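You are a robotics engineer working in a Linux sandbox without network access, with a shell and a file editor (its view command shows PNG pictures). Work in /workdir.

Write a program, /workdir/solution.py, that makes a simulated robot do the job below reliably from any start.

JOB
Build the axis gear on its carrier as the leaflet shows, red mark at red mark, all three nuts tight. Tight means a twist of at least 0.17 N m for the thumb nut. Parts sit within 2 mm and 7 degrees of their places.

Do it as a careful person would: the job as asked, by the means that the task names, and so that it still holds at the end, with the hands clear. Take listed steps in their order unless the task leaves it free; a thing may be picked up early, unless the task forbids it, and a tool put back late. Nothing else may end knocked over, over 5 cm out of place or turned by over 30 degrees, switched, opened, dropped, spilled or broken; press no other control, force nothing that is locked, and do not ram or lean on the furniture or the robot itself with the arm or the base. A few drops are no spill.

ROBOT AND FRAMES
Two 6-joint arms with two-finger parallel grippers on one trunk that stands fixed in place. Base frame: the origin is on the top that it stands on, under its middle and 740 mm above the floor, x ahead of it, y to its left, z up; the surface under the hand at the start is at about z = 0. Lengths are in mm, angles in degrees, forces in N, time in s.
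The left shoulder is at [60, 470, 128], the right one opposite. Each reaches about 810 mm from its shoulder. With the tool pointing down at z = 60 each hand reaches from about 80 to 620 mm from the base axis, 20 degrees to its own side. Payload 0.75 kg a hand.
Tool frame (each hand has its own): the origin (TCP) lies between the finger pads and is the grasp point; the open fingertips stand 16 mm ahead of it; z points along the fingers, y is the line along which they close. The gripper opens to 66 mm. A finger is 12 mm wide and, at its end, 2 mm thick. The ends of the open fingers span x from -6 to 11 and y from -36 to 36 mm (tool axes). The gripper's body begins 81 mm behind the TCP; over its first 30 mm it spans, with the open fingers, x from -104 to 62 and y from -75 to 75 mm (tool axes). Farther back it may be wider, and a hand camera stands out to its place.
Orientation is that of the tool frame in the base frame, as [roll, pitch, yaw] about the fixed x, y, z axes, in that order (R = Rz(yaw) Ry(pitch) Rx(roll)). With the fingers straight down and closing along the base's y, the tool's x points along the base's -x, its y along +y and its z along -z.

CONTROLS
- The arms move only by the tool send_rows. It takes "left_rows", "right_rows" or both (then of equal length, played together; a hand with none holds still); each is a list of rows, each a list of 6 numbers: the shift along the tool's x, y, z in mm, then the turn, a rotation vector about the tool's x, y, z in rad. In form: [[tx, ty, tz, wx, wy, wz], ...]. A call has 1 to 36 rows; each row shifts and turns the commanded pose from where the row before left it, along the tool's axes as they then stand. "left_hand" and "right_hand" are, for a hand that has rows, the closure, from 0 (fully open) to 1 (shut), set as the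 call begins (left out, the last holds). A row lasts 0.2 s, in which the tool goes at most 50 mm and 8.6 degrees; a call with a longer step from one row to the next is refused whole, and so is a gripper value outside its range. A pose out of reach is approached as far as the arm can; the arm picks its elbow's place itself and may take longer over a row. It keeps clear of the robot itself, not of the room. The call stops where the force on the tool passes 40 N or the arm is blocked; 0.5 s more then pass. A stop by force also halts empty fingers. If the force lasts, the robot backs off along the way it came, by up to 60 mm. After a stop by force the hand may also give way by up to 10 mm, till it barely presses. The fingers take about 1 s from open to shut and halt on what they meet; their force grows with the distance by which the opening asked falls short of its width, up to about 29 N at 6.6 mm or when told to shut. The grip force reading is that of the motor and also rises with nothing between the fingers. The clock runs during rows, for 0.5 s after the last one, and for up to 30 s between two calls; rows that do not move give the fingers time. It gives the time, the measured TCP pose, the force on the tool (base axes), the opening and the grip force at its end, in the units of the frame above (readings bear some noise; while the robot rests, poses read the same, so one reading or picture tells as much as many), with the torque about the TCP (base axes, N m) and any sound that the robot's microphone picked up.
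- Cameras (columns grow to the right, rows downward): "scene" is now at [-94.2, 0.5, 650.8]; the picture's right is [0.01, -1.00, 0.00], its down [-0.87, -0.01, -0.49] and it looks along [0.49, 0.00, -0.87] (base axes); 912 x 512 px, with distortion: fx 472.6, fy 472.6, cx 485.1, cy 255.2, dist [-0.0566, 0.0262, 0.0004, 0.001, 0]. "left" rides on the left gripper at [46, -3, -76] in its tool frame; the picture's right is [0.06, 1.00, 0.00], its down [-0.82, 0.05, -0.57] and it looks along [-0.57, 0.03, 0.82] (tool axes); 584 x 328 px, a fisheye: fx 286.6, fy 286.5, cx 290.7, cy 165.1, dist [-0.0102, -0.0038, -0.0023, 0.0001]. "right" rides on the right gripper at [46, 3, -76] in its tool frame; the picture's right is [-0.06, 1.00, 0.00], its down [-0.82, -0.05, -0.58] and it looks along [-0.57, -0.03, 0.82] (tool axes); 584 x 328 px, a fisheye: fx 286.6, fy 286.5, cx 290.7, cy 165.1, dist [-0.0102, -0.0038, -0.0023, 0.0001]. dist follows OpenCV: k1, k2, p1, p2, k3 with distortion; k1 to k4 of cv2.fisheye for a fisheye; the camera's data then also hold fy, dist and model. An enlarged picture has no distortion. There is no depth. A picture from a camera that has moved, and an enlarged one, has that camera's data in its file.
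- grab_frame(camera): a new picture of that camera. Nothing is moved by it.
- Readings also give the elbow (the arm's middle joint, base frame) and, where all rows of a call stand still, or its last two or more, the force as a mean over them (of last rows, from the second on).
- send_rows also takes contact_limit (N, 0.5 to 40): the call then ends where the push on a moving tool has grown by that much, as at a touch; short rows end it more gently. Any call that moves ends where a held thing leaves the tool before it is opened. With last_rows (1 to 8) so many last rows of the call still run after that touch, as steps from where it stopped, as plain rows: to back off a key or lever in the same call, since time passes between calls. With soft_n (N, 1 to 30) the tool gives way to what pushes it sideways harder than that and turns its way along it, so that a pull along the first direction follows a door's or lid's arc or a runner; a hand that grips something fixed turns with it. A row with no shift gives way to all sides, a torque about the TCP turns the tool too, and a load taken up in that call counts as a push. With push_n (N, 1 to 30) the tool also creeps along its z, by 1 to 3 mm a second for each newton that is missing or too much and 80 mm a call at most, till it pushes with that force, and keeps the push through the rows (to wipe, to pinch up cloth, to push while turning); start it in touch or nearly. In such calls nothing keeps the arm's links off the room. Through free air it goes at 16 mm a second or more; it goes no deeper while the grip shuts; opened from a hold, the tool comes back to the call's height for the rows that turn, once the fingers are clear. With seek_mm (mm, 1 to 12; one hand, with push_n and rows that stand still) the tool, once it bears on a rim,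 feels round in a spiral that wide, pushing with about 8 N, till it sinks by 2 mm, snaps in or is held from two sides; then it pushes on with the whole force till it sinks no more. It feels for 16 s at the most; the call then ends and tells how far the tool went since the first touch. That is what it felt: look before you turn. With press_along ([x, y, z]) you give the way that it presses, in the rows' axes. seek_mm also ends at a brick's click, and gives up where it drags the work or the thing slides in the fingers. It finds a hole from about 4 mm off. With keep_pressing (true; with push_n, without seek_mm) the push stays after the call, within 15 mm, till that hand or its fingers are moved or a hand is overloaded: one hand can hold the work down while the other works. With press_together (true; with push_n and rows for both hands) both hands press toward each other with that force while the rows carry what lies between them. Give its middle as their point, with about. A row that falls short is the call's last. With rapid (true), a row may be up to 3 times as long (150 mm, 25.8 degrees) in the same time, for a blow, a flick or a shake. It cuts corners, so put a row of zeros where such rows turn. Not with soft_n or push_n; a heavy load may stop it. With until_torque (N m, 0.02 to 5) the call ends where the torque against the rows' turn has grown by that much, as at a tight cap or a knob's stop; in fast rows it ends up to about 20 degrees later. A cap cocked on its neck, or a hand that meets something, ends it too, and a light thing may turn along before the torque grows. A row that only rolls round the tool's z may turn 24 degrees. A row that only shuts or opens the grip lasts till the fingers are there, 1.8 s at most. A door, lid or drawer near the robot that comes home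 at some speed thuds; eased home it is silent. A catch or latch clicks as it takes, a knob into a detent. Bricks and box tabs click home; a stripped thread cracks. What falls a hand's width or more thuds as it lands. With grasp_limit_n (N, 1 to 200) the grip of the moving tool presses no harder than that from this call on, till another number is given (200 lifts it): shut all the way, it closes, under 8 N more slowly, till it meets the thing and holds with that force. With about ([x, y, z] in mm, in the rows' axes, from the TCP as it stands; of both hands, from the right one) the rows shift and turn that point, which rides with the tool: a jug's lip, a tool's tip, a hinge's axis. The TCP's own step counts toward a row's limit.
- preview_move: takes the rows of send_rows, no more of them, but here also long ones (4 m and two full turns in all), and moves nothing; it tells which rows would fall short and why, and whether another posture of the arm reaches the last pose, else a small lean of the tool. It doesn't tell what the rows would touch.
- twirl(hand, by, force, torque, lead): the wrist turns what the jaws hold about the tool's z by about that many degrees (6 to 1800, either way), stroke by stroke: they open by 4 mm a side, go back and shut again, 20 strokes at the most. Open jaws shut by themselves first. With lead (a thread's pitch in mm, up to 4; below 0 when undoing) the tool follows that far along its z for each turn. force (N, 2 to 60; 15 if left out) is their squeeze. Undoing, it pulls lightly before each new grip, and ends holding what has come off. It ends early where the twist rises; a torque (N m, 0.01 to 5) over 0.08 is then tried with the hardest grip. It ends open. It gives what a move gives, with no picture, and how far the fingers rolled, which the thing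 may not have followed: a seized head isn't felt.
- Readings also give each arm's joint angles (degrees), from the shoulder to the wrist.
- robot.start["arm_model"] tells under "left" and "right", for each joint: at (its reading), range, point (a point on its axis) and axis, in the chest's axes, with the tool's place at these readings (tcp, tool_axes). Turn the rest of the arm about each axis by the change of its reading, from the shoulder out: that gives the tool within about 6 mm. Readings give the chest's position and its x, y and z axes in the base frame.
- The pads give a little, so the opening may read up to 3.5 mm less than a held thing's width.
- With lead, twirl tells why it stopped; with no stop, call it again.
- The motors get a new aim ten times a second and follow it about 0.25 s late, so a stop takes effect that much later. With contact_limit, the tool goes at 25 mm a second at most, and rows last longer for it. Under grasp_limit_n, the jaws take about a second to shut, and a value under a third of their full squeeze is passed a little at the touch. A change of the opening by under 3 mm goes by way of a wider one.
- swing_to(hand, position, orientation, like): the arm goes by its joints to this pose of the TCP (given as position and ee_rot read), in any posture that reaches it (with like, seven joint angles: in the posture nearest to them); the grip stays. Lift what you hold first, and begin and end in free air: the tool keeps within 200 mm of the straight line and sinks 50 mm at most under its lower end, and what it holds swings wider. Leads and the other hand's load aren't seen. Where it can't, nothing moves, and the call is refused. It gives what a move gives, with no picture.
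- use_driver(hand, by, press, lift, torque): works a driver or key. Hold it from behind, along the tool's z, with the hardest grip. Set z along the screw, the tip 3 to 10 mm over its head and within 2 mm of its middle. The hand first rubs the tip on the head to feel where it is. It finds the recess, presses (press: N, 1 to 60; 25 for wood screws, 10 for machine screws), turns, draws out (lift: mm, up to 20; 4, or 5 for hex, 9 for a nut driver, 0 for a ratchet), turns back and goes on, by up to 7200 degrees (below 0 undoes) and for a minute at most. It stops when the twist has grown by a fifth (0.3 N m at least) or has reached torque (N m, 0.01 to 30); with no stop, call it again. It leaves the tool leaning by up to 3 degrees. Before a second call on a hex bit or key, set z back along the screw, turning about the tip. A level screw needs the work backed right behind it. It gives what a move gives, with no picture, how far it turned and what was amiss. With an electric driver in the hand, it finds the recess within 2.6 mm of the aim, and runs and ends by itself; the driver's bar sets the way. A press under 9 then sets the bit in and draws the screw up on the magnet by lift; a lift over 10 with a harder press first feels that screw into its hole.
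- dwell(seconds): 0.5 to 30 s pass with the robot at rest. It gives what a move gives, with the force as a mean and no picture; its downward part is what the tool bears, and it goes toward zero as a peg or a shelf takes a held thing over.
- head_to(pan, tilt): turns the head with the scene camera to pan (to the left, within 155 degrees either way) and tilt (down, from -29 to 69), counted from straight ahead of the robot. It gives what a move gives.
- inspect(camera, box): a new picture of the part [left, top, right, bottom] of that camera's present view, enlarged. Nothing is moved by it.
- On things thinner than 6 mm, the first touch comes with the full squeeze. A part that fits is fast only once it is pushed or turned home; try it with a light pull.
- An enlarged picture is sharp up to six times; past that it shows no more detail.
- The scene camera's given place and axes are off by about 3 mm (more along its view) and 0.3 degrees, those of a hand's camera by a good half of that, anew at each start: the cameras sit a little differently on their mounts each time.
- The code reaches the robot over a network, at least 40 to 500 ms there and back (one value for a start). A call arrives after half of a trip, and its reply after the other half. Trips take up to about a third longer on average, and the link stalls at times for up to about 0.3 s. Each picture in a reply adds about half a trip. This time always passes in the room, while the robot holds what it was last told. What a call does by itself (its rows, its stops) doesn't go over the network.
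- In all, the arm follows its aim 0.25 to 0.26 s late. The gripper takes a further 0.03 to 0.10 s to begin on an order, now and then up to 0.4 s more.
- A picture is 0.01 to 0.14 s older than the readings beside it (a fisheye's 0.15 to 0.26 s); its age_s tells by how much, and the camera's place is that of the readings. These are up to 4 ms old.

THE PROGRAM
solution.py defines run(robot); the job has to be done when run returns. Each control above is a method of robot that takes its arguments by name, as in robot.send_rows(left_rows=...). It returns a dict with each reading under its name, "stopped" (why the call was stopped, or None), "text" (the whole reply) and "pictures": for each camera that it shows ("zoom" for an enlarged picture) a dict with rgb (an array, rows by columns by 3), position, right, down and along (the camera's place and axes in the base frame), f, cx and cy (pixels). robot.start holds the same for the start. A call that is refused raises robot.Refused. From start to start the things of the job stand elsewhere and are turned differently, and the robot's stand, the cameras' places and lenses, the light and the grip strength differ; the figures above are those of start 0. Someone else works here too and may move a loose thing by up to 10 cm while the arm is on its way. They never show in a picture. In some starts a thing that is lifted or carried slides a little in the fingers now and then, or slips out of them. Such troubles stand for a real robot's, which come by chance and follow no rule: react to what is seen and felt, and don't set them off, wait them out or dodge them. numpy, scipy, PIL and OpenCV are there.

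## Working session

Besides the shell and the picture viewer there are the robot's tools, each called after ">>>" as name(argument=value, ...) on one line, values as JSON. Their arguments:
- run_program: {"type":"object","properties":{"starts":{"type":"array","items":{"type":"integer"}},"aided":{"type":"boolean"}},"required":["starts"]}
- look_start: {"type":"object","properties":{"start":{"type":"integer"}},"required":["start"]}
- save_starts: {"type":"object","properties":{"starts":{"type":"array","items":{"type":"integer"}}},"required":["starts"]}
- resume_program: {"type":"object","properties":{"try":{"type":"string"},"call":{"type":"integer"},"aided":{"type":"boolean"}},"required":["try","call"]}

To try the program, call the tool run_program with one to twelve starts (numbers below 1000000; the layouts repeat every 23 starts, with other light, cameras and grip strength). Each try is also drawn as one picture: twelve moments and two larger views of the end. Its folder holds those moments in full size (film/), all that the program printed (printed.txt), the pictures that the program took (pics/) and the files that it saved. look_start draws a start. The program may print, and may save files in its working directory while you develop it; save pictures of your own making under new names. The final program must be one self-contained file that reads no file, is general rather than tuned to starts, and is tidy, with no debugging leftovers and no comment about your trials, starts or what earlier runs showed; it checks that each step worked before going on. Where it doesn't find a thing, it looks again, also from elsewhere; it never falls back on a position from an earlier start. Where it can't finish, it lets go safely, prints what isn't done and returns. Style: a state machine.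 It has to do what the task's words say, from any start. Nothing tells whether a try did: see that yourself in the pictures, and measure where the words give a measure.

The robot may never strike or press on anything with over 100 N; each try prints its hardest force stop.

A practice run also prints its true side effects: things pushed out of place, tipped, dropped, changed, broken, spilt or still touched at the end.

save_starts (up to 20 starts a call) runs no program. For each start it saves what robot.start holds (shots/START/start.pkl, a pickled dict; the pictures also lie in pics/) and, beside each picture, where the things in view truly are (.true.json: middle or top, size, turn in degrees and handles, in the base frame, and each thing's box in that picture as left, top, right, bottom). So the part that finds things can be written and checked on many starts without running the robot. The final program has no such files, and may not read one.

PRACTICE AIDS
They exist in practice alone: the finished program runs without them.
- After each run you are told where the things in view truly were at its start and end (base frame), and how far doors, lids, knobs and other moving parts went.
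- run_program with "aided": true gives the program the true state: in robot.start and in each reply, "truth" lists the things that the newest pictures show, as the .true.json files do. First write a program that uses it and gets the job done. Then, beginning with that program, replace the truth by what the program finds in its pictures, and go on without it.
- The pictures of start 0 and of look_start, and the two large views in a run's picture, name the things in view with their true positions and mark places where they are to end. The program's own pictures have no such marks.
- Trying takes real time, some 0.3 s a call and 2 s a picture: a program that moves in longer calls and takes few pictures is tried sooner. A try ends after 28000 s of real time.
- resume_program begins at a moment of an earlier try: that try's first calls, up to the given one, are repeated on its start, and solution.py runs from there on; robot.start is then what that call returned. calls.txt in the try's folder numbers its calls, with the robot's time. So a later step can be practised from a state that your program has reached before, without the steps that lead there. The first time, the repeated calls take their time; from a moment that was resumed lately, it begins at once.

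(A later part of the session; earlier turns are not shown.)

```bash
cd /workdir; cat src/h_job.py
```

```text
# ---------------------------------------------------------------- the job

PATIENCE = 10

# How far from its seat a part may be measured: aside, in height and in turn.
PLAY = {RING: (2, 3, 1.3), GOLD_CAM: (2, 3, 20), BLACK_CAM: (2, 3, 20), BLUE_DISC: (2, 2.5, 3), RED_DISC: (2, 2.5, 3),
        SLEEVE: (2, 3, 180), PIN: (3, 5, 180), COVER: (2, 2.5, 6.5), NUT: (2, 1.5, 180)}
LEAD, STROKE = 1.25, 155.0
SNUG, TIGHT = 0.12, 0.17
NUT_GRIP_Z = NUT_Z + NUT.height - 8 + TIP
LOOKOUTS = level(grid(210, 490, 145) + [310, 0])


def viewpoint(place, distance, yaw, lean):
    """A tool pose from which the hand camera looks at the place."""
    return nudge(tool_pose(place, yaw, lean), [0.5 * distance, 0, -0.866 * distance, 0, 0, 0])


def parking(arm):
    return tool_pose(arm.shoulder + heading(5 * arm.sign) * 300 + UP * 85, 5 * arm.sign)


class Job:
    """The state machine. Each state is a method that returns the next one.

    While a part is in the hand, held is its pose in the tool frame. Seen is the base's pose as the arm at work sees it.
    """

    def __init__(self, robot):
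        self.robot, self.room = robot, Room()
        self.arms = [Arm(robot, side) for side in SHOULDERS]
        self.steps = list(STEPS)
        self.plan = self.held = self.seen = None
        self.at_seat, self.troubles, self.rise = False, 0, 0.0
        self.strokes, self.thread, self.twists, self.idle_twists = 0, 0.0, [], [0.09]

    def run(self, state):
        while state:
            try:
                state = state()
            except (Trouble, self.robot.Refused) as trouble:
                print('trouble:', trouble)
                self.troubles += 1
                state = self.recover if self.troubles < PATIENCE + 4 else self.let_go if state != self.let_go else None

    @property
    def arm(self):
        return self.plan.arm

    @property
    def kind(self):
        return self.plan.part.kind

    # moving

    def outside(self, arm):
        """Points on the hand and on what it holds."""
        points = hand_points(round(max(arm.width, JAW * (1 - arm.closure)) + 2))
        if self.held is None or arm is not self.arm:
            return points
        part = self.kind.shape.points
        return np.vstack([points, carry(self.held, part[::len(part) // 150 + 1])])

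    def travel(self, arm, goal):
        """Takes the hand up, across and down to the goal. A part is eased off its place first."""
        loaded = self.held is not None and arm is self.arm
        start = arm.pose_at(arm.aim)
        ease = (45 if norm(start[:2, 3] - self.room.base.place[:2]) < 90 else 12) * loaded + 20 * (not arm.on_track)
        start = reachable_height(arm, start, start[2, 3] + ease)
        poses = route(arm, start, goal, self.outside(arm), self.room.posts(self.plan.part if loaded else None))
        first = arm.path([start], 8.0) if ease else []
        if not arm.on_track:
            arm.go(first or [arm.aim])
            arm.regain_track()
            first = []
        heavy = loaded and self.kind is RING
        arm.forget(20.0 if heavy else DOUBT)
        arm.go(first + arm.path(poses, 35.0 if heavy else 50.0 if loaded else 70.0, *first[-1:]))

    def park(self, but=None):
        for arm in self.arms:
            if arm is not but and not arm.parked:
                self.travel(arm, parking(arm))
                arm.parked = True

    def settle(self, goal, rise, point, tolerance):
        """Comes down on the goal, and again till the tool's point stops within the tolerance of it or meets something."""
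        arm = self.arm
        for _ in range(3):
            arm.go(arm.swoop(goal, rise, max(8.0, rise / 5)))
            shift = arm.miss(point)
            if shift[2] > 2 and arm.push > 12:
                break
            arm.mend()
            if norm(shift) < tolerance:
                break

    def wind(self, roll, stride, **limit):
        """Turns the nut up to that roll of the wrist, following the thread. Gives the twist beyond the wrist's friction."""
        arm = self.arm
        sink = LEAD * (roll - arm.roll) / 360
        path = [arm.aim] * 3 * (arm.closure < 1) + arm.stroke(roll, sink, stride)
        arm.open_to(0)
        self.thread = max(0.0, self.thread - sink)
        if not arm.follow(path, dragging=False, **limit):
            return SNUG
        if arm.width < self.plan.grip.width / 2:
            raise Trouble('the thumb nut is not between the fingers')
        return arm.twist - np.median(self.idle_twists)

    def rolled_aside(self):
        """Whether the hand has rolled round the knob, as it does once that stands fast."""
        return norm(self.arm.miss(PIVOT)[:2]) > 4.5

    def take_new_grip(self):
        """Opens the hand and rolls it back, hopping over the cover's hub."""
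        arm, pivot = self.arm, carry(self.seen, np.r_[self.steps[0][1][:2], NUT_GRIP_Z + self.thread])
        self.strokes += 1
        if self.strokes > 16:
            raise Trouble('the thumb nut does not come tight')
        arm.open_to(32)
        if not arm.on_track:
            arm.go([arm.aim] + arm.path([raised(arm.pose_at(arm.aim), 16)], 8.0))
            arm.regain_track()
        for _ in range(4):
            arm.go([arm.aim] + arm.hop(pivot, -STROKE), dragging=False)
            miss = arm.miss(PIVOT)
            if miss[2] < 6:
                arm.mend()
            if norm(miss[:2]) < 2.8 and -4 < miss[2] < 3:
                break

    # measuring

    def seat(self):
        """The pose of the present step's seat; the pins' seats go with the ring."""
        kind, place = self.steps[0]
        if kind is PIN:
            return self.room.built[0].T @ frame(place - UP * SEAT_Z)
        return self.room.base.T @ frame(place)

    def on_its_stud(self, part):
        return part.kind is NUT and norm(part.place[:2] - self.seat()[:2, 3]) < 3

    def grasp_pose(self):
        return self.plan.part.T @ self.plan.taking @ self.plan.grip.T

    def assembly_bodies(self):
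        return [(shape, self.seen @ pose) for shape, pose in self.room.assembly()]

    def measure_assembly(self, view, T):
        """Finds the assembly in a view that also shows the part at T."""
        fit = Fit([view], self.room.assembly(), self.seen, [2, 2, 1.5, 0.4, 0.4, 1], [(self.kind.shape, T)], (2, 1, 0.5, 0.25))
        self.seen = fit.T

    def find(self):
        """Measures the loose part with the hand camera. Tells whether it is there."""
        part, kind = self.plan.part, self.kind
        view = self.arm.look(part.middle, max(kind.radius, kind.height / 2) + 14)
        if kind in SHINY_RODS:
            view.colours = close_colours(view)
            T = streak(view, kind, part.T)
            if T is not None:
                part.T = T
                return True
        shifts = np.vstack([spots(10, 0.8) + UP * z for z in (-3, 0, 3, 7, 10)[:3 + 2 * (part.place[2] > 2)]])
        poses = spun(part.T, (0, -4, 4, -8, 8) if kind.period else [0])
        fit = best_fit(view, kind, poses, shifts, [3, 3, 2, 0.2, 0.2, 6], self.room.screens(part.place, 60, part))
        if fit.share > 0.3:
            part.T = upright(fit.T)
        if self.on_its_stud(part):
            self.measure_assembly(view, part.T)
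            self.thread = (inv(self.seen) @ part.T)[2, 3] - NUT_Z
        return fit.share > 0.3

    def study(self, others):
        """Measures the held part, which may have slid between the pads. Gives the view if the part is seen."""
        arm, kind = self.arm, self.kind
        T = arm.pose @ self.held
        view = arm.look(carry(T, UP * kind.height / 4), max(kind.radius + 12, 52))
        pivot, T = arm.pose @ frame(PAD), arm.pose @ self.held
        poses = [nudge(pivot, [0, 0, 0, roll, pitch, 0]) @ inv(pivot) @ T for pitch in sorted(range(-15, 16, 3), key=abs)
                 for roll in ((0, -2, 2, -4, 4) if kind is RING else [0])]
        fit = best_fit(view, kind, poses, spots(12, 1)[:, :2] @ arm.pose[:3, [0, 2]].T, [2, 2, 2, 3, 3, 4], others, 2.0)
        if fit.share > 0.45:
            arm.off_centre += 0.4 * np.clip(carry(inv(arm.pose) @ fit.T @ self.plan.grip.T, PAD)[1], -2, 2)
        if fit.share > 0.2:
            self.held = inv(arm.pose) @ fit.T
        return view if fit.share > 0.13 else None

    def take_aim(self):
        """Measures the held part and the assembly in one picture."""
        view = self.study(self.assembly_bodies())
        if view is None:
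            raise Trouble(f'the {self.kind.name} is not seen in the hand')
        self.measure_assembly(view, self.arm.pose @ self.held)

    def over_the_stud(self):
        """Whether the held nut has come down on its stud. If so, thread is how far it has yet to go."""
        self.take_aim()
        off = (inv(self.seen) @ self.arm.pose @ self.held)[:3, 3] - self.steps[0][1]
        self.thread = off[2]
        return norm(off[:2]) < 1.3 and off[2] < STUD_Z - NUT_Z + 0.5

    def tool_for(self, height, aside=MIDDLE):
        """The tool's pose that holds the part over its seat, with its underside at that height."""
        goal = inv(self.room.base.T) @ self.plan.goal
        goal[2, 3] = height
        T = frame(aside) @ self.seen @ goal
        if not self.kind.period:
            T = T @ frame(yaw=yaw_of(self.plan.grip.T @ self.held))
        return T @ inv(self.held)

    def find_at_seat(self):
        """A list with the pose of the part that was let go on or over its seat; empty if it is not seen there."""
        kind, base = self.kind, self.room.base.T
        view = self.arm.look(carry(self.plan.goal, UP * kind.height), max(kind.radius + 12, 52))
        seat = inv(base) @ self.plan.goal
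        self.measure_assembly(view, self.seen @ seat)
        shifts = np.vstack([spots(3, 1) + UP * z for z in range(int(ENTRY[kind] - seat[2, 3]) + 3)])
        poses = spun(self.seen @ seat, (0, -3, 3, -6, 6, -10, 10) if kind.period else [0])
        fit = best_fit(view, kind, poses, shifts, [1, 1, 2, 1, 1, 4], self.assembly_bodies())
        T = fit.T
        if kind is RING:
            marked, plainness = turned_to_mark([view], T)
            T = marked if plainness > 0.3 else T
        return [base @ inv(self.seen) @ T] if fit.share > 0.42 else []

    def sits_well(self, T):
        off = np.abs(step_between(self.plan.goal, T))
        return (np.array([norm(off[:2]), off[2], off[5]]) < PLAY[self.kind]).all()

    # states

    def begin(self):
        for arm in self.arms[::-1]:
            arm.regain_track()
            arm.go(arm.path([parking(arm)], 70.0))
            arm.parked = True
        self.robot.head_to(pan=0, tilt=62)
        return self.survey

    def survey(self):
        """Finds the things on the table with the scene camera."""
        self.park()
        self.robot.dwell(seconds=0.5)
        whole = View(self.robot.grab_frame(camera='scene')['pictures']['scene'])
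        boxes = [whole.box(place, 0.17 * norm(place - whole.T[:3, 3]), 1.78) for place in Survey.TILES]
        tiles = [View(self.robot.inspect(camera='scene', box=box)['pictures']['zoom']) for box in boxes]
        survey = Survey(self.room, whole, tiles)
        survey.find_parts([kind for kind, _ in self.steps])
        survey.find_strangers()
        for arm in self.arms:
            arm.wall = self.room.sides[arm.side]
        return self.calibrate

    def calibrate(self):
        """Shows the base to each hand camera from several sides, to learn where the hand truly is."""
        base = self.room.base
        for arm in [arm for arm in self.arms[::-1] if len(arm.sightings) < 2]:
            self.park(but=arm)
            out = bearing(base.place - arm.shoulder)
            for swing, lean in ((-65, 20), (-5, 5), (10, 28), (40, 10), (80, 25)):
                T = viewpoint(base.place + UP * 30, 135, out + swing * arm.sign, lean)
                if awkwardness(arm, T, JAW, self.room.posts(), 0, 30) < 12:
                    self.travel(arm, T)
                    view = arm.look(base.place + UP * 30, 125)
                    reach = 8 if arm.sightings else 36
                    for _, start in sweep(view, BASE.body, spun(base.T, range(-6, 7, 3)), spots(reach, 2.5), 2.5):
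                        fit = Fit([view], BASE.body, start, [9, 9, 9, 5, 5, 5], widths=(4, 3, 2, 1, 0.5, 0.25))
                        if fit.share > 0.4:
                            arm.calibrate(view, fit.T, base.T)
        return self.search

    def search(self):
        """If the next part is not yet found, looks for it with the hand cameras, first near where a part was last seen."""
        room, kind = self.room, self.steps[0][0]
        last = (self.plan.part if self.plan else room.base).place * [1, 1, 0]
        for place in [last, *sorted(LOOKOUTS, key=lambda place: norm(place - last))]:
            if any(part.kind.part is kind and not any(map(part.matches, room.mirages)) for part in room.loose):
                break
            arm = min(self.arms, key=lambda arm: norm(place - arm.shoulder))
            out = bearing(place - arm.shoulder)
            poses = [viewpoint(place, 150, out + swing, lean) for lean in (0, 20, -20) for swing in (0, 60, -60)]
            T = next((T for T in poses if awkwardness(arm, T, JAW, room.posts(), 0, 30) < 8), None)
            if T is not None:
                self.park(but=arm)
                arm.open_to(JAW)
                self.travel(arm, T)
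                Glance(room, arm.look(place, 115)).find_part(kind)
        return self.choose

    def choose(self):
        """Plans the next carry. A part that sits badly on the base comes first."""
        if not self.steps or self.troubles >= PATIENCE:
            return self.finish
        room, kind, seat = self.room, self.steps[0][0], self.seat()
        parts = [thing for thing in room.loose if thing.kind.part is kind]
        parts = [thing for thing in parts if room.on_base(thing)] or parts
        for part in sorted(parts, key=lambda thing: (thing.kind in FALLEN, norm(thing.place - seat[:3, 3]))):
            plan = plan_carry(room, self.arms, part, seat, detour=not self.on_its_stud(part))
            if plan:
                self.plan = plan
                return self.approach
        self.troubles += 2
        raise Trouble(f'no {kind.name} can be taken')

    def approach(self):
        arm, part, grip, room = self.arm, self.plan.part, self.plan.grip, self.room
        self.park(but=arm)
        self.seen, self.strokes, self.twists = room.base.T, 0, []
        arm.open_to(grip.opening)
        rise = free_rise(self.grasp_pose(), hand_points(grip.opening), room.posts(), grip.depth + 16)
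        self.travel(arm, raised(self.grasp_pose(), rise))
        if not self.find():
            room.mirages.append(part)
            room.loose.remove(part)
            raise Trouble(f'the {part.kind.name} is not where it was')
        return self.grasp

    def grasp(self):
        arm, plan = self.arm, self.plan
        grip, part = plan.grip, plan.part
        rise = free_rise(self.grasp_pose(), hand_points(grip.opening), self.room.posts(), grip.depth + 10)
        self.settle(self.grasp_pose(), rise, PAD, 2.0)
        held = inv(arm.pose) @ part.T @ plan.taking
        held[1, 3] = inv(grip.T)[1, 3]
        arm.grip(0)
        if not -4.5 < arm.width - grip.width < 2:
            raise Trouble(f'the grip missed the {part.kind.name}')
        self.held = held
        return self.set_down if plan.rest else self.screw if self.on_its_stud(part) else self.bring

    def bring(self):
        goal = self.tool_for(ENTRY[self.kind])
        self.rise = free_rise(goal, self.outside(self.arm), self.room.posts(self.plan.part), 20)
        self.travel(self.arm, raised(goal, self.rise))
        self.at_seat = True
        self.take_aim()
        return self.insert

    def insert(self):
        """Lowers the part into its seat. Where it meets a rim, it is lifted and tried again a little aside."""
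        arm, kind = self.arm, self.kind
        aside, aimed = MIDDLE, 0
        for attempt in range(10):
            if not aimed:
                self.settle(self.tool_for(ENTRY[kind] + 4), self.rise - 4, self.held[:3, 3], 1.5)
                self.take_aim()
                aside, aimed = MIDDLE, 3
            search = heading(137 * attempt) * 0.15 * attempt * (attempt > 1)
            arm.go(arm.swoop(self.tool_for(ENTRY[kind], aside + search), self.rise, 7.0, beyond=5))
            shift = arm.miss(self.held[:3, 3])
            if kind is NUT and self.over_the_stud():
                return self.screw
            if kind is NUT or shift[2] > 2.5:
                aside, aimed = aside - 0.5 * (aside + shift) * [1, 1, 0], aimed - 1
                continue
            arm.go(arm.path([self.tool_for(LET_GO[kind] + self.plan.grip.early - 1, aside)], 6.0))
            if arm.miss(self.held[:3, 3])[2] < 4:
                return self.release
            aimed = 0
        raise Trouble(f'the {kind.name} does not go in')

    def screw(self):
        """Runs the nut down by strokes of the wrist, the last ones in steps, till the twist rises."""
        arm = self.arm
        self.held, self.at_seat, arm.doubt = None, True, 8.0
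        while True:
            if self.thread > 2:
                twist = self.wind(STROKE, 23.0, until_torque=SNUG)
            else:
                twist = self.wind(min(STROKE, arm.roll + 45), 23.0)
            if twist >= SNUG or self.rolled_aside():
                return self.tighten
            self.idle_twists.append(arm.twist)
            if arm.roll > STROKE - 10:
                self.take_new_grip()

    def tighten(self):
        """With a new grip, turns on in short steps till the twist rises, and by one step more, in which the pads slip."""
        self.take_new_grip()
        twists = []
        for roll in np.arange(20, 150, 20) - STROKE:
            twists.append(self.wind(roll, 7.0))
            if max(twists[:-1], default=0) > SNUG or self.rolled_aside() or not self.arm.on_track:
                break
        if max(twists) < SNUG and not self.rolled_aside():
            return self.screw
        self.twists.append(max(twists))
        return self.release if max(twists) > TIGHT + 0.02 or len(self.twists) > 2 else self.tighten

    def release(self):
        arm = self.arm
        arm.grip(self.plan.grip.width + 7)
        self.held = None
        here = arm.pose_at(arm.aim)
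        arm.forget()
        arm.go(arm.path([reachable_height(arm, here, max(125, here[2, 3] + 25))], 22.0))
        return self.check

    def check(self):
        """Measures the part on its seat, from other sides too if need be. One that sits badly is taken again."""
        arm, room, part, goal = self.arm, self.room, self.plan.part, self.plan.goal
        self.at_seat = False
        top, out = carry(goal, UP * self.kind.height), bearing(goal[:3, 3] - arm.shoulder)
        sides = [viewpoint(top, 125, out + swing, 15) for swing in (0, 60, -60)]
        sights = self.find_at_seat()
        for side in sorted(sides, key=lambda T: T[:3, 0] @ arm.pose[:3, 0]):
            if len(sights) < 2 and not any(map(self.sits_well, sights)) and awkwardness(arm, side, JAW, room.posts(), 0, 30) < 20:
                self.travel(arm, side)
                sights += self.find_at_seat()
        if not sights:
            room.loose.remove(part)
            raise Trouble(f'the {part.kind.name} is not on its seat')
        T = sights[-1]
        if not self.sits_well(T) or (part.kind is NUT and max(self.twists, default=0) < TIGHT):
            print(f'trouble: the {part.kind.name} sits badly')
            part.T = upright(T)
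            self.troubles += 1
            return self.choose
        part.T = upright(T, goal[2, 3])
        room.loose.remove(part)
        room.built.append(part)
        self.steps.pop(0)
        self.troubles = 0
        for arm in self.arms:
            arm.mishaps = []
        return self.choose

    def set_down(self):
        """Stands the part on the table, for the other hand or for a better grip."""
        arm, plan, room = self.arm, self.plan, self.room
        goal = plan.goal @ plan.grip.T
        rise = free_rise(goal, self.outside(arm), room.posts(plan.part), 22)
        self.travel(arm, raised(goal, rise))
        self.study([])
        if awkwardness(arm, plan.goal @ inv(self.held), plan.grip.opening, room.posts(plan.part), 0, 8) < BRUSHING:
            goal = plan.goal @ inv(self.held)
        arm.go(arm.swoop(goal, rise, 7.0, beyond=1.5))
        self.held = None
        arm.grip(plan.grip.opening)
        room.loose = [plan.rest if thing is plan.part else thing for thing in room.loose]
        arm.go(arm.path([raised(goal, rise + 6)], 12.0))
        return self.choose

    def recover(self):
        """Gets the hand empty and clear, and finds out how things stand."""
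        plan, room = self.plan, self.room
        if room.base is None:
            return self.begin
        if plan is None:
            return self.survey
        plan.arm.mishaps.append(plan.arm.pose)
        if self.held is not None and plan.arm.width > plan.grip.width / 2:
            self.at_seat = False
            home = Plan(plan.arm, plan.part, plan.grip, plan.taking, plan.part.T @ plan.taking, 0, plan.part)
            way = (0, plan.arm, plan.grip, plan.taking)
            self.plan = plan_relay(room, self.arms, plan.part, self.seat(), [way], plan.part.kind) or home
            return self.set_down
        if self.at_seat:
            return self.release
        self.held = None
        plan.arm.grip(plan.grip.opening)
        return self.survey

    def let_go(self):
        """The last resort: sets down what is held right where the hand is, and rises."""
        if self.plan:
            arm = self.arm
            if self.held is not None:
                arm.play([[*(arm.read[2, :3] * -5), 0, 0, 0]] * 36, contact_limit=8)
            arm.grip(self.plan.grip.opening)
            arm.play([[*(arm.read[2, :3] * 10), 0, 0, 0]] * 6)

    def finish(self):
        self.park()


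def run(robot):
    job = Job(robot)
    job.run(job.begin)
    if job.steps:
        print('not done:', ', '.join(kind.name for kind, _ in job.steps))
    else:
        print('done: all parts are seated and the nuts are tight')
```

```bash
cd /workdir; cat src/f_arm.py
```

```text
# ---------------------------------------------------------------- arms

UPPER_ARM, FOREARM, HAND_LENGTH = float(np.hypot(300, 60)), 300.0, 200.0
KINK = bearing([300, 60])
JOINT_RANGE = np.array([[-170, -98, 24, -60, 15, -166], [170, 66, 170, 60, 120, 166]], float)
JAW = 66.0
DOWNWARD = np.diag([-1.0, 1.0, -1.0])
STILL = [0.0] * 6
PIVOT = np.array([4.0, 0.0, 0.0])
RUN_UP = np.array([0.85, 1.0, 1.0, -1.3, 1.2, 1.6])
SAG = np.array([[0, 0, 0], [0.03, -0.9, 0], [-0.75, 0.35, 0], [0, 0, 0.2], [0.2, -0.4, 0], [0, 0, 0]])
DRAG = np.array([0.22, 0.35, 0.48, 0.15, 0.2, 0.3])
DOUBT = 1.5


# Cross-sections of a finger: z, x from and to, and y from and to (outward from its pad).
FINGER = np.array([[15.5, -0.5, 9.7, 0, 2], [0, -5.5, 12, 0, 8], [-20, -13, 17, 1.5, 17], [-43, -22, 23, 4, 24],
                   [-55, -26, 28, 6, 27], [-72, -26, 28, 6, 27]])


def finger_section(z, side, opening, margin=0.0):
    """Corners, in the tool frame, of a finger's cross-section."""
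    x0, x1, y0, y1 = (np.interp(-z, -FINGER[:, 0], FINGER[:, k]) + margin * (-1) ** k for k in (1, 2, 3, 4))
    return np.array([[x, side * (opening / 2 + y), z] for x, y in ((x0, y0), (x1, y0), (x1, y1), (x0, y1))])


def tool_pose(place, yaw=0.0, lean=0.0):
    """Fingers down, the camera looking along yaw; lean swings the fingertips that way."""
    return frame(place, turn([0, 0, yaw]) @ turn([0, -lean, 0]) @ DOWNWARD)


def raised(T, height):
    return frame(T[:3, 3] + UP * height, T[:3, :3])


def lag(q, way):
    """How far the command must lie beyond joints q that arrive briskly from the given side."""
    reach = UPPER_ARM * np.sin(np.radians(q[1] + KINK)) + FOREARM * np.sin(np.radians(q[1] + q[2]))
    return SAG @ [1, reach / 500, q[3] / 30] + DRAG * way


class Arm:
    """One arm. Joint vectors are in the motors' readings; poses are true ones unless called read.

    Mishaps are the poses at which the present step has gone wrong.
    """
    ERROR_SPREAD = np.array([0.7, 0.7, 0.7, 3, 3, 3, 6, 6, 4, 2, 2, 2, 0.25, 0.25, 0.25])

    def __init__(self, robot, side):
        self.robot, self.side = robot, side
        self.sign = 1 if side == 'right' else -1
        self.shoulder = SHOULDERS[side]
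        self.errors = np.zeros(15)
        self.sightings, self.mishaps, self.off_centre = [], [], 0.0
        self.take(robot.start)
        self.lens = robot.start['pictures'][side]
        self.mount = inv(self.read) @ View(self.lens).T
        self.closure, self.wall, self.habit = 0.0, np.inf, np.zeros(6)
        self.forget()
        self.lose_track()

    # kinematics

    def forward(self, q):
        s = self.sign
        base = turn([0, 0, s * q[0]])
        fore = base @ turn([0, q[1] + q[2], 0])
        hand = fore @ turn([0, 0, s * q[3]]) @ turn([0, q[4], 0]) @ turn([0, 0, s * q[5]])
        elbow = self.shoulder + base @ turn([0, q[1] + KINK, 0])[:, 2] * UPPER_ARM
        return frame(elbow + fore[:, 2] * FOREARM + hand[:, 2] * HAND_LENGTH, hand)

    def backward(self, T):
        """Joints of the elbow-up posture at T, or None."""
        wrist = T[:3, 3] - HAND_LENGTH * T[:3, 2] - self.shoulder
        cosine = (wrist @ wrist - UPPER_ARM ** 2 - FOREARM ** 2) / (2 * UPPER_ARM * FOREARM)
        if abs(cosine) > 1:
            return None
        bend = np.arccos(cosine)
        upper = bearing([wrist[2], norm(wrist[:2])]) - bearing([UPPER_ARM + FOREARM * cosine, FOREARM * np.sin(bend)])
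        q = [bearing(wrist), upper - KINK, np.degrees(bend) + KINK]
        hand = (turn([0, 0, q[0]]) @ turn([0, q[1] + q[2], 0])).T @ T[:3, :3]
        q += [bearing(hand[:, 2]), np.degrees(np.arccos(hand[2, 2])), bearing([-hand[2, 0], hand[2, 1]])]
        return np.array(q) * [self.sign, 1, 1, self.sign, 1, self.sign]

    def pose_at(self, q):
        return frame(self.errors[6:9]) @ self.forward(q + self.errors[:6]) @ frame([0, self.off_centre, 0])

    def camera_at(self, q, errors=None):
        errors = self.errors if errors is None else errors
        return nudge(frame(errors[6:9]) @ self.forward(q + errors[:6]) @ self.mount, errors[9:])

    def joints_for(self, T, roll=None):
        """Joints that bring the tool to T (or to its place and axis, with this roll); None if out of range."""
        q = self.backward(frame(-self.errors[6:9]) @ T @ frame([0, -self.off_centre, 0]))
        if q is None:
            return None
        q -= self.errors[:6]
        q[5] = wrap(q[5]) if roll is None else roll
        return q if self.allows(q) else None

    def allows(self, q):
        """Whether the joints are in range and the elbow keeps off the wall at this arm's side."""
        elbow = abs(self.shoulder[1]) - UPPER_ARM * np.sin(np.radians(q[1] + KINK)) * np.sin(np.radians(q[0]))
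        return elbow < self.wall - 55 and ((q >= JOINT_RANGE[0]) & (q <= JOINT_RANGE[1])).all()

    @property
    def pose(self):
        return self.pose_at(self.q)

    # readings

    def take(self, reply):
        side = self.side
        self.reply, self.width = reply, reply[side + '_grip_width']
        self.push, self.twist = reply[side + '_contact_force'][2], reply[side + '_torque'][2]
        axes = Rotation.from_euler('xyz', reply[side + '_ee_rot'], degrees=True).as_matrix()
        self.read = frame(reply[side + '_position'], axes)
        q = np.delete(reply[side + '_joint angles'], 2)
        T = self.forward(q)
        J = np.stack([step_between(T, self.forward(q + d)) / 0.01 for d in np.eye(6) * 0.01], 1)
        self.q = q + np.linalg.solve(J.T @ J + np.eye(6), J.T @ step_between(T, self.read))

    def look(self, place, radius):
        """A picture of the hand camera once the arm is at rest, enlarged to a ball of that radius."""
        self.take(self.robot.dwell(seconds=0.5))
        lens = View(self.lens)
        lens.T = self.camera_at(self.q)
        view = View(self.robot.inspect(camera=self.side, box=lens.box(place, radius))['pictures']['zoom'])
        view.q, view.offset = self.q, inv(self.forward(self.q) @ self.mount) @ view.T
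        view.T = self.camera_at(view.q) @ view.offset
        for side in (-1, 1):
            for levels in ((16.5, 0), (0, -20), (-20, -43), (-43, -55, -62)):
                view.cover(carry(self.pose, np.vstack([finger_section(z, side, self.width, 0.8) for z in levels])))
        return view

    def calibrate(self, view, seen, base):
        """Improves the arm's errors by a view that shows the base, whose pose is known, at the pose seen."""
        self.sightings.append((view.q, view.offset @ inv(view.T) @ seen))

        def misfit(errors):
            steps = [step_between(base, self.camera_at(q, errors) @ T) for q, T in self.sightings[-24:]]
            return np.r_[np.ravel(steps / np.array([0.5, 0.5, 0.7, 0.2, 0.2, 0.2])), errors / self.ERROR_SPREAD]
        self.errors = least_squares(misfit, self.errors, loss='soft_l1', f_scale=2.0, max_nfev=12).x

    # moves

    def solve(self, T, roll=None):
        q = self.joints_for(T, roll)
        if q is None:
            raise Trouble('a pose is out of reach')
        return q

    def line(self, start, goal, stride):
        """Joint vectors along the straight line from one to another, with a shorter first and last step."""
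        A, B = self.pose_at(start), self.pose_at(goal)
        swing = max(norm(step_between(A, B)[3:]), np.abs(goal - start)[[0, 5]].max())
        steps = max(norm(B[:3, 3] - A[:3, 3]) / stride, swing / min(stride / 2.5, 18))
        shares = np.r_[0.5, np.ones(int(steps)), 0.5] if steps > 0.6 else np.ones(1)
        path = []
        for k in np.cumsum(shares)[:-1] / shares.sum():
            z = unit(A[:3, 2] * (1 - k) + B[:3, 2] * k)
            y = unit(np.cross(z, [1, 0, 0]))
            T = frame(A[:3, 3] * (1 - k) + B[:3, 3] * k, np.c_[np.cross(y, z), y, z])
            between = start * (1 - k) + goal * k
            q = self.joints_for(T, between[5])
            path.append(between if q is None else q)
        return path + [goal]

    def path(self, poses, stride, start=None):
        """Joint vectors through the poses in straight lines, with a pause at each corner."""
        path = [self.aim if start is None else start]
        for q in map(self.solve, poses):
            if np.abs(q - path[-1]).max() > 0.01:
                path += path[1:][-1:] + self.line(path[-1], q, stride)
        return path[1:] or path

    def swoop(self, goal, rise, stride, beyond=0.0):
        """A path from rise above the goal down through it, on which each joint always arrives from the same side."""
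        heights = np.linspace(rise, -beyond, max(3, int((rise + beyond) / stride) + 1) + 1)
        down, bottom = np.array([self.solve(raised(goal, height)) for height in heights]), self.solve(goal)
        idle = np.abs(bottom - down[0]) < 0.6
        down[:, idle] = bottom[idle]
        here = self.pose_at(self.aim)
        short = goal[2, 3] + rise - here[2, 3]
        up = self.path([raised(here, short)], 25.0) if short > 3 else []
        return up + [down[0] - idle * RUN_UP * k for k in (1, 1, 0.67, 0.33)] + list(down)

    @property
    def roll(self):
        """The wrist's aim, counted clockwise from above."""
        return self.sign * self.aim[5]

    def orbit(self, places, rolls):
        """A path on which the upright hand has the middle of its pads at these places, with these rolls."""
        rolled = [self.solve(tool_pose(place), self.sign * roll) for place, roll in zip(places, rolls)]
        return [self.solve(frame(place, self.pose_at(q)[:3, :3]) @ frame(-PIVOT), q[5]) for place, q in zip(places, rolled)]

    def stroke(self, roll, sink, stride):
        """A path that rolls the hand about its pads up to that roll, sinking meanwhile."""
        shares = np.linspace(0, 1, int(abs(roll - self.roll) / stride) + 2)[1:]
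        start = carry(self.pose_at(self.aim), PIVOT)
        return self.orbit(start - np.outer(shares, UP * sink), self.roll + shares * (roll - self.roll))

    def hop(self, place, roll):
        """A path that rolls the hand back through the air; its pads always come down on the place in the same way."""
        shares = np.linspace(0, 1, max(4, int(abs(roll + 92 - self.roll) / 23) + 1) + 1)[1:]
        start, back = carry(self.pose_at(self.aim), PIVOT), np.array([3, 2, 1, 0])
        rising = start + np.outer(np.minimum(1, shares * len(shares) / 3.5), place + UP * 12 - start)
        return self.orbit([*rising, *(place + np.outer(back, UP * 3.3))],
                          [*(self.roll + shares * (roll + 92 - self.roll)), *(roll + 23 * back)])

    def rows(self, path, dragging):
        """Rows that lead the joints along the path, each commanded ahead by its lag."""
        rows = []
        for q in path:
            self.way = np.where(np.abs(q - self.aim) > 0.04, np.sign(q - self.aim), self.way) * dragging
            self.aim = q
            goal = self.forward(q + lag(q, self.way) + self.trim)
            step = step_between(self.command, goal)
            for left in range(int(max(norm(step[:3]) / 120, norm(step[3:]) / 24)) + 1, 0, -1):
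                step = step_between(self.command, goal) / left
                rows.append([*map(float, step[:3]), *map(float, np.radians(step[3:]))])
                self.command = nudge(self.command, step)
        return rows

    def open_to(self, opening):
        """Sets the opening that the next call begins with."""
        self.closure = float(np.clip(1 - opening / JAW, 0, 1))

    def play(self, rows, **options):
        """Plays the rows. Tells whether nothing stopped them."""
        for first in range(0, len(rows), 36):
            orders = {self.side + '_rows': rows[first:first + 36], self.side + '_hand': self.closure}
            self.take(self.robot.send_rows(**orders, **options))
            if self.reply['stopped'] or 'out of reach' in self.reply['text']:
                self.lose_track()
                return False
        return True

    def follow(self, path, dragging=True, **options):
        self.parked = False
        rows = self.rows(path, dragging)
        long = any(norm(np.array(row[:3])) > 49 or norm(np.array(row[3:])) > 0.147 for row in rows)
        return self.play(rows, rapid=bool(long), **options)

    def go(self, path, dragging=True):
        if not self.follow(path, dragging):
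            raise Trouble(f'the {self.side} arm fell short: {self.reply["stopped"] or "out of reach"}')

    def grip(self, opening):
        self.open_to(opening)
        self.play([STILL])

    def lose_track(self):
        """Guesses the command from where the arm stands, after a call that left it unknown."""
        self.way, self.on_track, self.parked = np.zeros(6), False, False
        self.aim = np.clip(self.q, JOINT_RANGE[0] + 1, JOINT_RANGE[1] - 1)
        self.command = self.forward(self.q + lag(self.q, self.way) + self.trim)

    def regain_track(self):
        """Makes the command known again by naming a pose outright. The hand must be in free air."""
        T = self.forward(self.aim + lag(self.aim, self.way) + self.trim)
        angles = Rotation.from_matrix(T[:3, :3]).as_euler('xyz', degrees=True)
        self.take(self.robot.swing_to(hand=self.side, position=T[:3, 3].tolist(), orientation=angles.tolist(),
                                      like=np.insert(self.aim, 2, 0).tolist()))
        self.command, self.on_track = T, True

    def miss(self, point):
        """How far a point of the tool has come to rest from its aim."""
        return carry(self.pose, point) - carry(self.pose_at(self.aim), point)

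    def forget(self, doubt=DOUBT):
        """Drops the trim, which holds for one place only; doubt is how far the next miss counts against its scatter."""
        self.trim, self.doubt = self.habit, doubt

    def mend(self):
        """Takes what the joints fell short of their aim into the next command, and a share of it into all later ones."""
        short, gain = self.aim - self.q, self.doubt / (self.doubt + 1)
        if self.doubt == DOUBT:
            self.habit = self.habit + 0.3 * np.clip(short, -1, 1)
        self.trim, self.doubt = self.trim + gain * short, gain + 0.15
```

```bash
cd /workdir; cat src/e_room.py
```

```text
# ---------------------------------------------------------------- the table and what stands on it

HUES = {'wood': (0, 0), 'grey': (-0.18, 0.27), 'gold': (0.09, -0.74), 'blue': (-0.61, 0.84),
        'red': (0.93, 0.15), 'green': (-1.05, -0.24)}
COLOUR_BITS = {colour: 1 << k for k, colour in enumerate([*HUES, 'black'])}
SHOULDERS = {'left': np.array([60.0, 470.0, 128.0]), 'right': np.array([60.0, -470.0, 128.0])}
OWN_POSTS = np.array([[x, y, radius, top] for x, y, _ in SHOULDERS.values() for radius, top in ((103, 5), (71, 175))]
                     + [[0, 0, 56, 12], [0, 0, 46, 92], [0, 0, 24, 700]])
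TRAY_HOLES_Z = 4.0


def level(points, z=0.0):
    return np.c_[points[:, :2], np.full(len(points), z)]


def upright(T, z=None):
    """T stood straight, at the height z if that is given."""
    return frame([T[0, 3], T[1, 3], T[2, 3] if z is None else z], yaw=yaw_of(T))


def colours_of(view, wood):
    """For each pixel, a bit for each colour that it may show, judged against the wood. Dull steel and shiny black overlap."""
    shade = np.log((cv2.GaussianBlur(view.rgb.astype(np.float32), (0, 0), 1.0) + 4) / np.float32(wood + 4))
    hue, light = shade[..., [0, 2]] - shade[..., 1:2], shade[..., 1]
    nearest = np.argmin([norm(hue - np.float32(known)) for known in HUES.values()], 0)
    masks = {colour: nearest == k for k, colour in enumerate(HUES)}
    masks['black'], masks['grey'] = masks['grey'] & (light < -0.45), masks['grey'] & (light > -0.9)
    return sum(mask * np.uint8(COLOUR_BITS[colour]) for colour, mask in masks.items())


def close_colours(view):
    """The colours of a hand camera's view, whose warmest quarter is taken to be wood."""
    rgb = view.rgb[::4, ::4].reshape(-1, 3).astype(float)
    warmth = (rgb[:, 0] - rgb[:, 2]) / (rgb[:, 1] + 30) - view.covered[::4, ::4].ravel()
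    return colours_of(view, np.median(rgb[warmth >= np.percentile(warmth, 75)], 0))


def coloured(view, colour, points):
    """Whether each point shows that colour."""
    pixels = view.project(points)
    return (view.sample(pixels, view.colours, cv2.INTER_NEAREST) & COLOUR_BITS[colour] > 0) & view.inside(pixels)


def streak(view, kind, T):
    """The pose near T of a shiny lying rod, whose edges are lost in reflections, by the streak of its colour; or None."""
    half = np.array([kind.part.height / 2, kind.part.radius])
    around = level(grid(*(half + [9, 6]), 0.7), 1.3 * half[1])
    for _ in range(4):
        hits = coloured(view, kind.colour, carry(T, around))
        points = around[hits, :2] @ [1, 1j]
        if len(points) < 50:
            return None
        middle = points.mean()
        T = T @ frame([middle.real, middle.imag, 0], yaw=np.angle(((points - middle) ** 2).sum(), deg=True) / 2)
    off = np.abs(around[:, :2])
    core, ends, halo = (off < half * [1, 0.4]).all(1), off[:, 0] > 0.7 * half[0], (off > half + 3).any(1)
    return T if min(hits[core].mean(), hits[core & ends].mean() + 0.1) - 3 * hits[halo].mean() > 0.55 else None


def turned_to_mark(views, T):
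    """The ring's pose turned by whole holes so that its red mark lies at -x, and how plain the mark is."""
    marks = np.array([heading(180 + a) * 65 + UP * 25 for a in np.arange(-2.5, 2.6, 0.5)])
    poses = [nudge(T, [0, 0, 0, 0, 0, k * RING.period]) for k in range(7)]
    redness = np.zeros(7)
    for view in views:
        pixels = view.project(np.array([carry(pose, marks) for pose in poses]))
        rgb = view.sample(pixels, view.rgb).astype(float) + 4
        red = np.log(rgb[..., 0] * rgb[..., 2] / rgb[..., 1] ** 2)
        redness = np.maximum(redness, ((red - np.median(red)) * view.inside(pixels)).max(1))
    return poses[redness.argmax()], np.diff(np.sort(redness))[-1]


class Thing:
    """A thing of a kind at its pose T."""

    def __init__(self, kind, T, score=1.0):
        self.kind, self.T, self.score = kind, T, score

    @property
    def place(self):
        return self.T[:3, 3]

    @property
    def middle(self):
        return carry(self.T, UP * self.kind.height / 2)

    @property
    def hull(self):
        return carry(self.T, self.kind.shape.points)

    @property
    def posts(self):
        if self.kind is LEAFLET:
            points = carry(self.T, level(grid(148.5, 207.5, 20) + [148.5, 0]))
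            return np.c_[points[:, :2], np.full(len(points), 10.0), points[:, 2] + 10]
        own = self.kind.shape.posts
        tops = carry(self.T, own[:, [0, 1, 3]])
        return np.c_[tops[:, :2], own[:, 2], tops[:, 2]]

    def matches(self, other):
        return other.kind is self.kind and norm(other.place - self.place) < 5

    def clashes(self, other):
        a, b = self.posts, other.posts
        return (norm(a[:, None, :2] - b[:, :2]) < a[:, 2:3] + b[:, 2] - 4).any()


class Room:
    """What is known of the table: the base, the fixed things, the loose parts and those built in.

    Mirages are parts that a close look did not bear out.
    """

    def __init__(self):
        self.base = self.camera_error = None
        self.fixtures, self.loose, self.built = [], [], []
        self.strangers, self.sides = np.zeros((0, 4)), {}
        self.mirages = []

    @property
    def things(self):
        return [self.base] + self.fixtures + self.loose + self.built

    def posts(self, without=None):
        return np.vstack([OWN_POSTS, self.strangers] + [thing.posts for thing in self.things if thing is not without])

    def floor(self, kind, place):
        """The height at which a part rests at that place."""
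        trays = [thing for thing in self.fixtures if thing.kind is TRAY]
        on_tray = any((np.abs(carry(inv(tray.T), place)[:2]) < [63, 108]).all() for tray in trays)
        return on_tray * (TRAY_HOLES_Z if kind in (PIN, SLEEVE, NUT) else TRAY.height)

    @contextlib.contextmanager
    def moved(self, part, thing):
        """The room as it would be with that thing in the part's stead."""
        loose = self.loose
        self.loose = [thing if other is part else other for other in loose]
        yield
        self.loose = loose

    def on_base(self, thing):
        return (np.abs(carry(inv(self.base.T), thing.place)[:2]) < 80).all()

    def screens(self, place, reach, without=None):
        """The bodies near a place, which may hide what is looked for there."""
        return [(thing.kind.shape, thing.T) for thing in self.things
                if thing is not without and norm(thing.place[:2] - place[:2]) < reach + thing.kind.radius]

    def assembly(self):
        """The base with the parts built in, as bodies in its frame."""
        return BASE.body + [(thing.kind.shape, inv(self.base.T) @ thing.T) for thing in self.built]


class Search:
    """Finds loose parts in some views; each view is searched at its share of the places on the table."""
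    TABLE = level(grid(355, 600, 1.5) + [305, 0])

    def __init__(self, room, views):
        self.room, self.views = room, views
        places = self.TABLE[(self.TABLE[:, 1] < room.sides['left']) & (self.TABLE[:, 1] > -room.sides['right'])]
        places = places[norm(places - room.base.place) > 80]
        off_middle = np.array([np.abs(view.project(places + UP * 15) / view.size - 0.5).max(1) for view in views])
        self.shares = [places[(off_middle.min(0) < 0.5) & (off_middle.argmin(0) == k)] for k in range(len(views))]

    def candidates(self, kind):
        """Everything that looks like a part of this kind."""
        found = []
        cell = 3 if kind.radius > 15 else 1.5
        yaws = np.arange(0, kind.period, min(30.0, (200 if kind.radius > 30 else 300) / kind.radius)) if kind.period else [0]
        for view, places in zip(self.views, self.shares):
            places = places[::1 if cell < 2 else 3]
            places = places[coloured(view, kind.colour, places + kind.face[0])]
            places = places[coloured(view, kind.colour, places[:, None] + kind.face[::2]).mean(1) > 0.55]
            if len(places):
                for score, T in sweep(view, kind.body, spun(frame(), yaws), places, cell, count=8, apart=kind.radius * 1.5):
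                    if score > 0.2:
                        found += self.closer(view, kind, upright(T, self.room.floor(kind, T[:3, 3])), yaws)
        return found

    def closer(self, view, kind, T, yaws):
        """A list with the part near T, if a closer study bears it out."""
        lying = streak(view, kind, T) if kind in SHINY_RODS else None
        if lying is not None:
            return [Thing(kind, lying, 0.58)]
        near = sweep(view, kind.body, spun(T, [0] if kind.radius > 30 else yaws), spots(6 + round(T[2, 3] / 2), 1), 1)
        if not near or near[0][0] < 0.3:
            return []
        views = [other for other in self.views if other.inside(other.project(carry(T, kind.face))).any()]
        fit = Fit(views, kind.body, near[0][1], [3, 3, 0.3, 0.1, 0.1, 8 if kind.period else 0.01], widths=(1.5, 0.7))
        T = upright(fit.T, T[2, 3])
        score = max((score for other in views for score, _ in sweep(other, kind.body, [T], spots(0, 1), 1)), default=0)
        face = np.max([coloured(other, kind.colour, carry(T, kind.face)) for other in views or [view]], 0)
        face &= view.in_sight(carry(T, kind.face), [(thing.kind.shape, thing.T) for thing in self.room.built])
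        if score < 0.45 or face.mean() < 0.5:
            return []
        return [Thing(kind, turned_to_mark(views, T)[0] if kind is RING else T, score)]

    def add_parts(self, wanted):
        """Adds to the loose parts, the plainest first, till there are as many of each sort as are wanted."""
        room = self.room
        kinds = [kind for kind in [*dict.fromkeys(wanted), *FALLEN] if kind.part in wanted]
        found = [thing for kind in kinds for thing in self.candidates(kind)]
        for thing in found:
            thing.score -= 0.05 * (thing.kind in FALLEN) + 0.12 * sum(map(thing.matches, room.mirages))
        for thing in sorted(found, key=lambda thing: -thing.score):
            taken = [other for other in room.loose if other.kind.part is thing.kind.part]
            if len(taken) < wanted.count(thing.kind.part) and thing.score > 0.3 and not any(map(thing.clashes, room.loose)):
                room.loose.append(thing)
        return found


class Glance(Search):
    """A search in one picture of a hand camera."""

    def __init__(self, room, view):
        for thing in room.things:
            if thing.kind is not TRAY:
                view.cover(thing.hull)
        view.colours = close_colours(view)
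        super().__init__(room, [view])

    def find_part(self, kind):
        """Adds one more part of that sort, if one is to be seen. It is then no stranger any more."""
        room, known = self.room, len(self.room.loose)
        self.add_parts([kind] * (1 + sum(thing.kind.part is kind for thing in room.loose)))
        for part in room.loose[known:]:
            room.strangers = room.strangers[norm(room.strangers[:, :2] - part.place[:2]) > kind.radius + kind.height + 10]


class Survey(Search):
    """A search of the whole table, in a picture of the scene camera and enlarged tiles of it."""
    TILES = [np.array([x, y, 15.0]) for x in (70, 275, 500) for y in (-400, -135, 135, 400)]

    def __init__(self, room, whole, tiles):
        self.room, self.whole, self.views = room, whole, tiles
        wood = np.median(whole.sample(whole.project(level(grid(200, 400, 15) + [300, 0])), whole.rgb), 0)
        if room.base is None:
            self.find_base()
        for view in [whole] + tiles:
            view.T, view.colours = inv(room.camera_error) @ view.T, colours_of(view, wood)
        self.find_sides()
        self.find_fixtures()
        super().__init__(room, tiles)
        self.shares = [places[whole.inside(whole.project(places))] for places in self.shares]

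    def find_base(self):
        """Finds the base, and by it how far the camera's given pose is off."""
        found = sweep(self.whole, BASE.body, spun(frame([290, 0, 0]), range(-18, 19, 6)), spots(240, 4), 4, count=3, apart=30)
        spread = [5, 5, 4, 0.3, 0.3, 5]
        for _, start in found:
            rough = Fit([self.whole], BASE.body, start, spread, widths=(4, 2, 1))
            fit = Fit(self.views, BASE.body, rough.T, spread, widths=(4, 2, 1, 0.5))
            if fit.share > 0.3:
                self.room.base = Thing(BASE, upright(fit.T, 0))
                self.room.camera_error = fit.T @ inv(self.room.base.T)
                return
        raise Trouble('the base is not to be seen')

    def find_fixtures(self):
        self.room.fixtures = []
        beside = frame(self.room.base.place + [0, -240, 0])
        for score, T in sweep(self.whole, TRAY.body, spun(beside, range(-24, 25, 3)), spots(120, 4), 4):
            fit = Fit(self.views, TRAY.body, T, [5, 5, 0.3, 0.1, 0.1, 5], widths=(4, 2, 1))
            if fit.share > 0.3:
                self.room.fixtures.append(Thing(TRAY, upright(fit.T, 0), fit.share))
        leaning = frame([520, 0, 2], turn([0, -63, 0]))
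        for score, T in sweep(self.whole, LEAFLET.body, spun(leaning, range(-24, 25, 3)), level(grid(110, 280, 7)), 7):
            fit = Fit([self.whole], LEAFLET.body, T, [3, 9, 9, 4, 2, 2], widths=(8, 4, 2))
            self.room.fixtures.append(Thing(LEAFLET, fit.T, score))
            self.whole.cover(self.room.fixtures[-1].hull)

    def find_sides(self):
        """How far the table reaches to either side; a wall may stand there."""
        rows = np.array([[[x, y, 0.0] for y in range(0, 1000, 5)] for x in range(300, 601, 30)])
        for side, sign in (('left', 1), ('right', -1)):
            wood = coloured(self.whole, 'wood', rows * [1, sign, 1])
            stretch = cv2.erode(wood.astype(np.uint8), np.ones((1, 7), np.uint8))
            self.room.sides[side] = np.median((stretch * rows[..., 1]).max(1)) + 15

    def find_parts(self, wanted):
        """Finds the loose parts anew, but for those on the base."""
        self.room.loose = [thing for thing in self.room.loose if self.room.on_base(thing)]
        return self.add_parts(wanted)

    def find_strangers(self):
        """Posts for whatever else is not wood, as tall as the picture allows."""
        view = self.whole
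        for thing in self.room.things:
            view.cover(np.vstack([thing.hull + shift for shift in spots(7, 7)]))
        for x, y, radius, top in OWN_POSTS:
            view.cover(np.vstack([level(circle(1.1 * radius + 10, (x, y)), z) for z in (0, min(top, 175))]))
        places = level(grid(290, 600, 9) + [330, 0])
        heights = np.arange(0, 91, 6)
        pixels = view.project(places[:, None] + heights[:, None] * UP)
        solid = ~coloured(view, 'wood', places[:, None] + heights[:, None] * UP) & view.inside(pixels)
        tops = np.cumprod(solid, 1).sum(1) * 6.0
        self.room.strangers = np.c_[places[:, :2], np.full(len(places), 7.0), tops][tops > 6]
```

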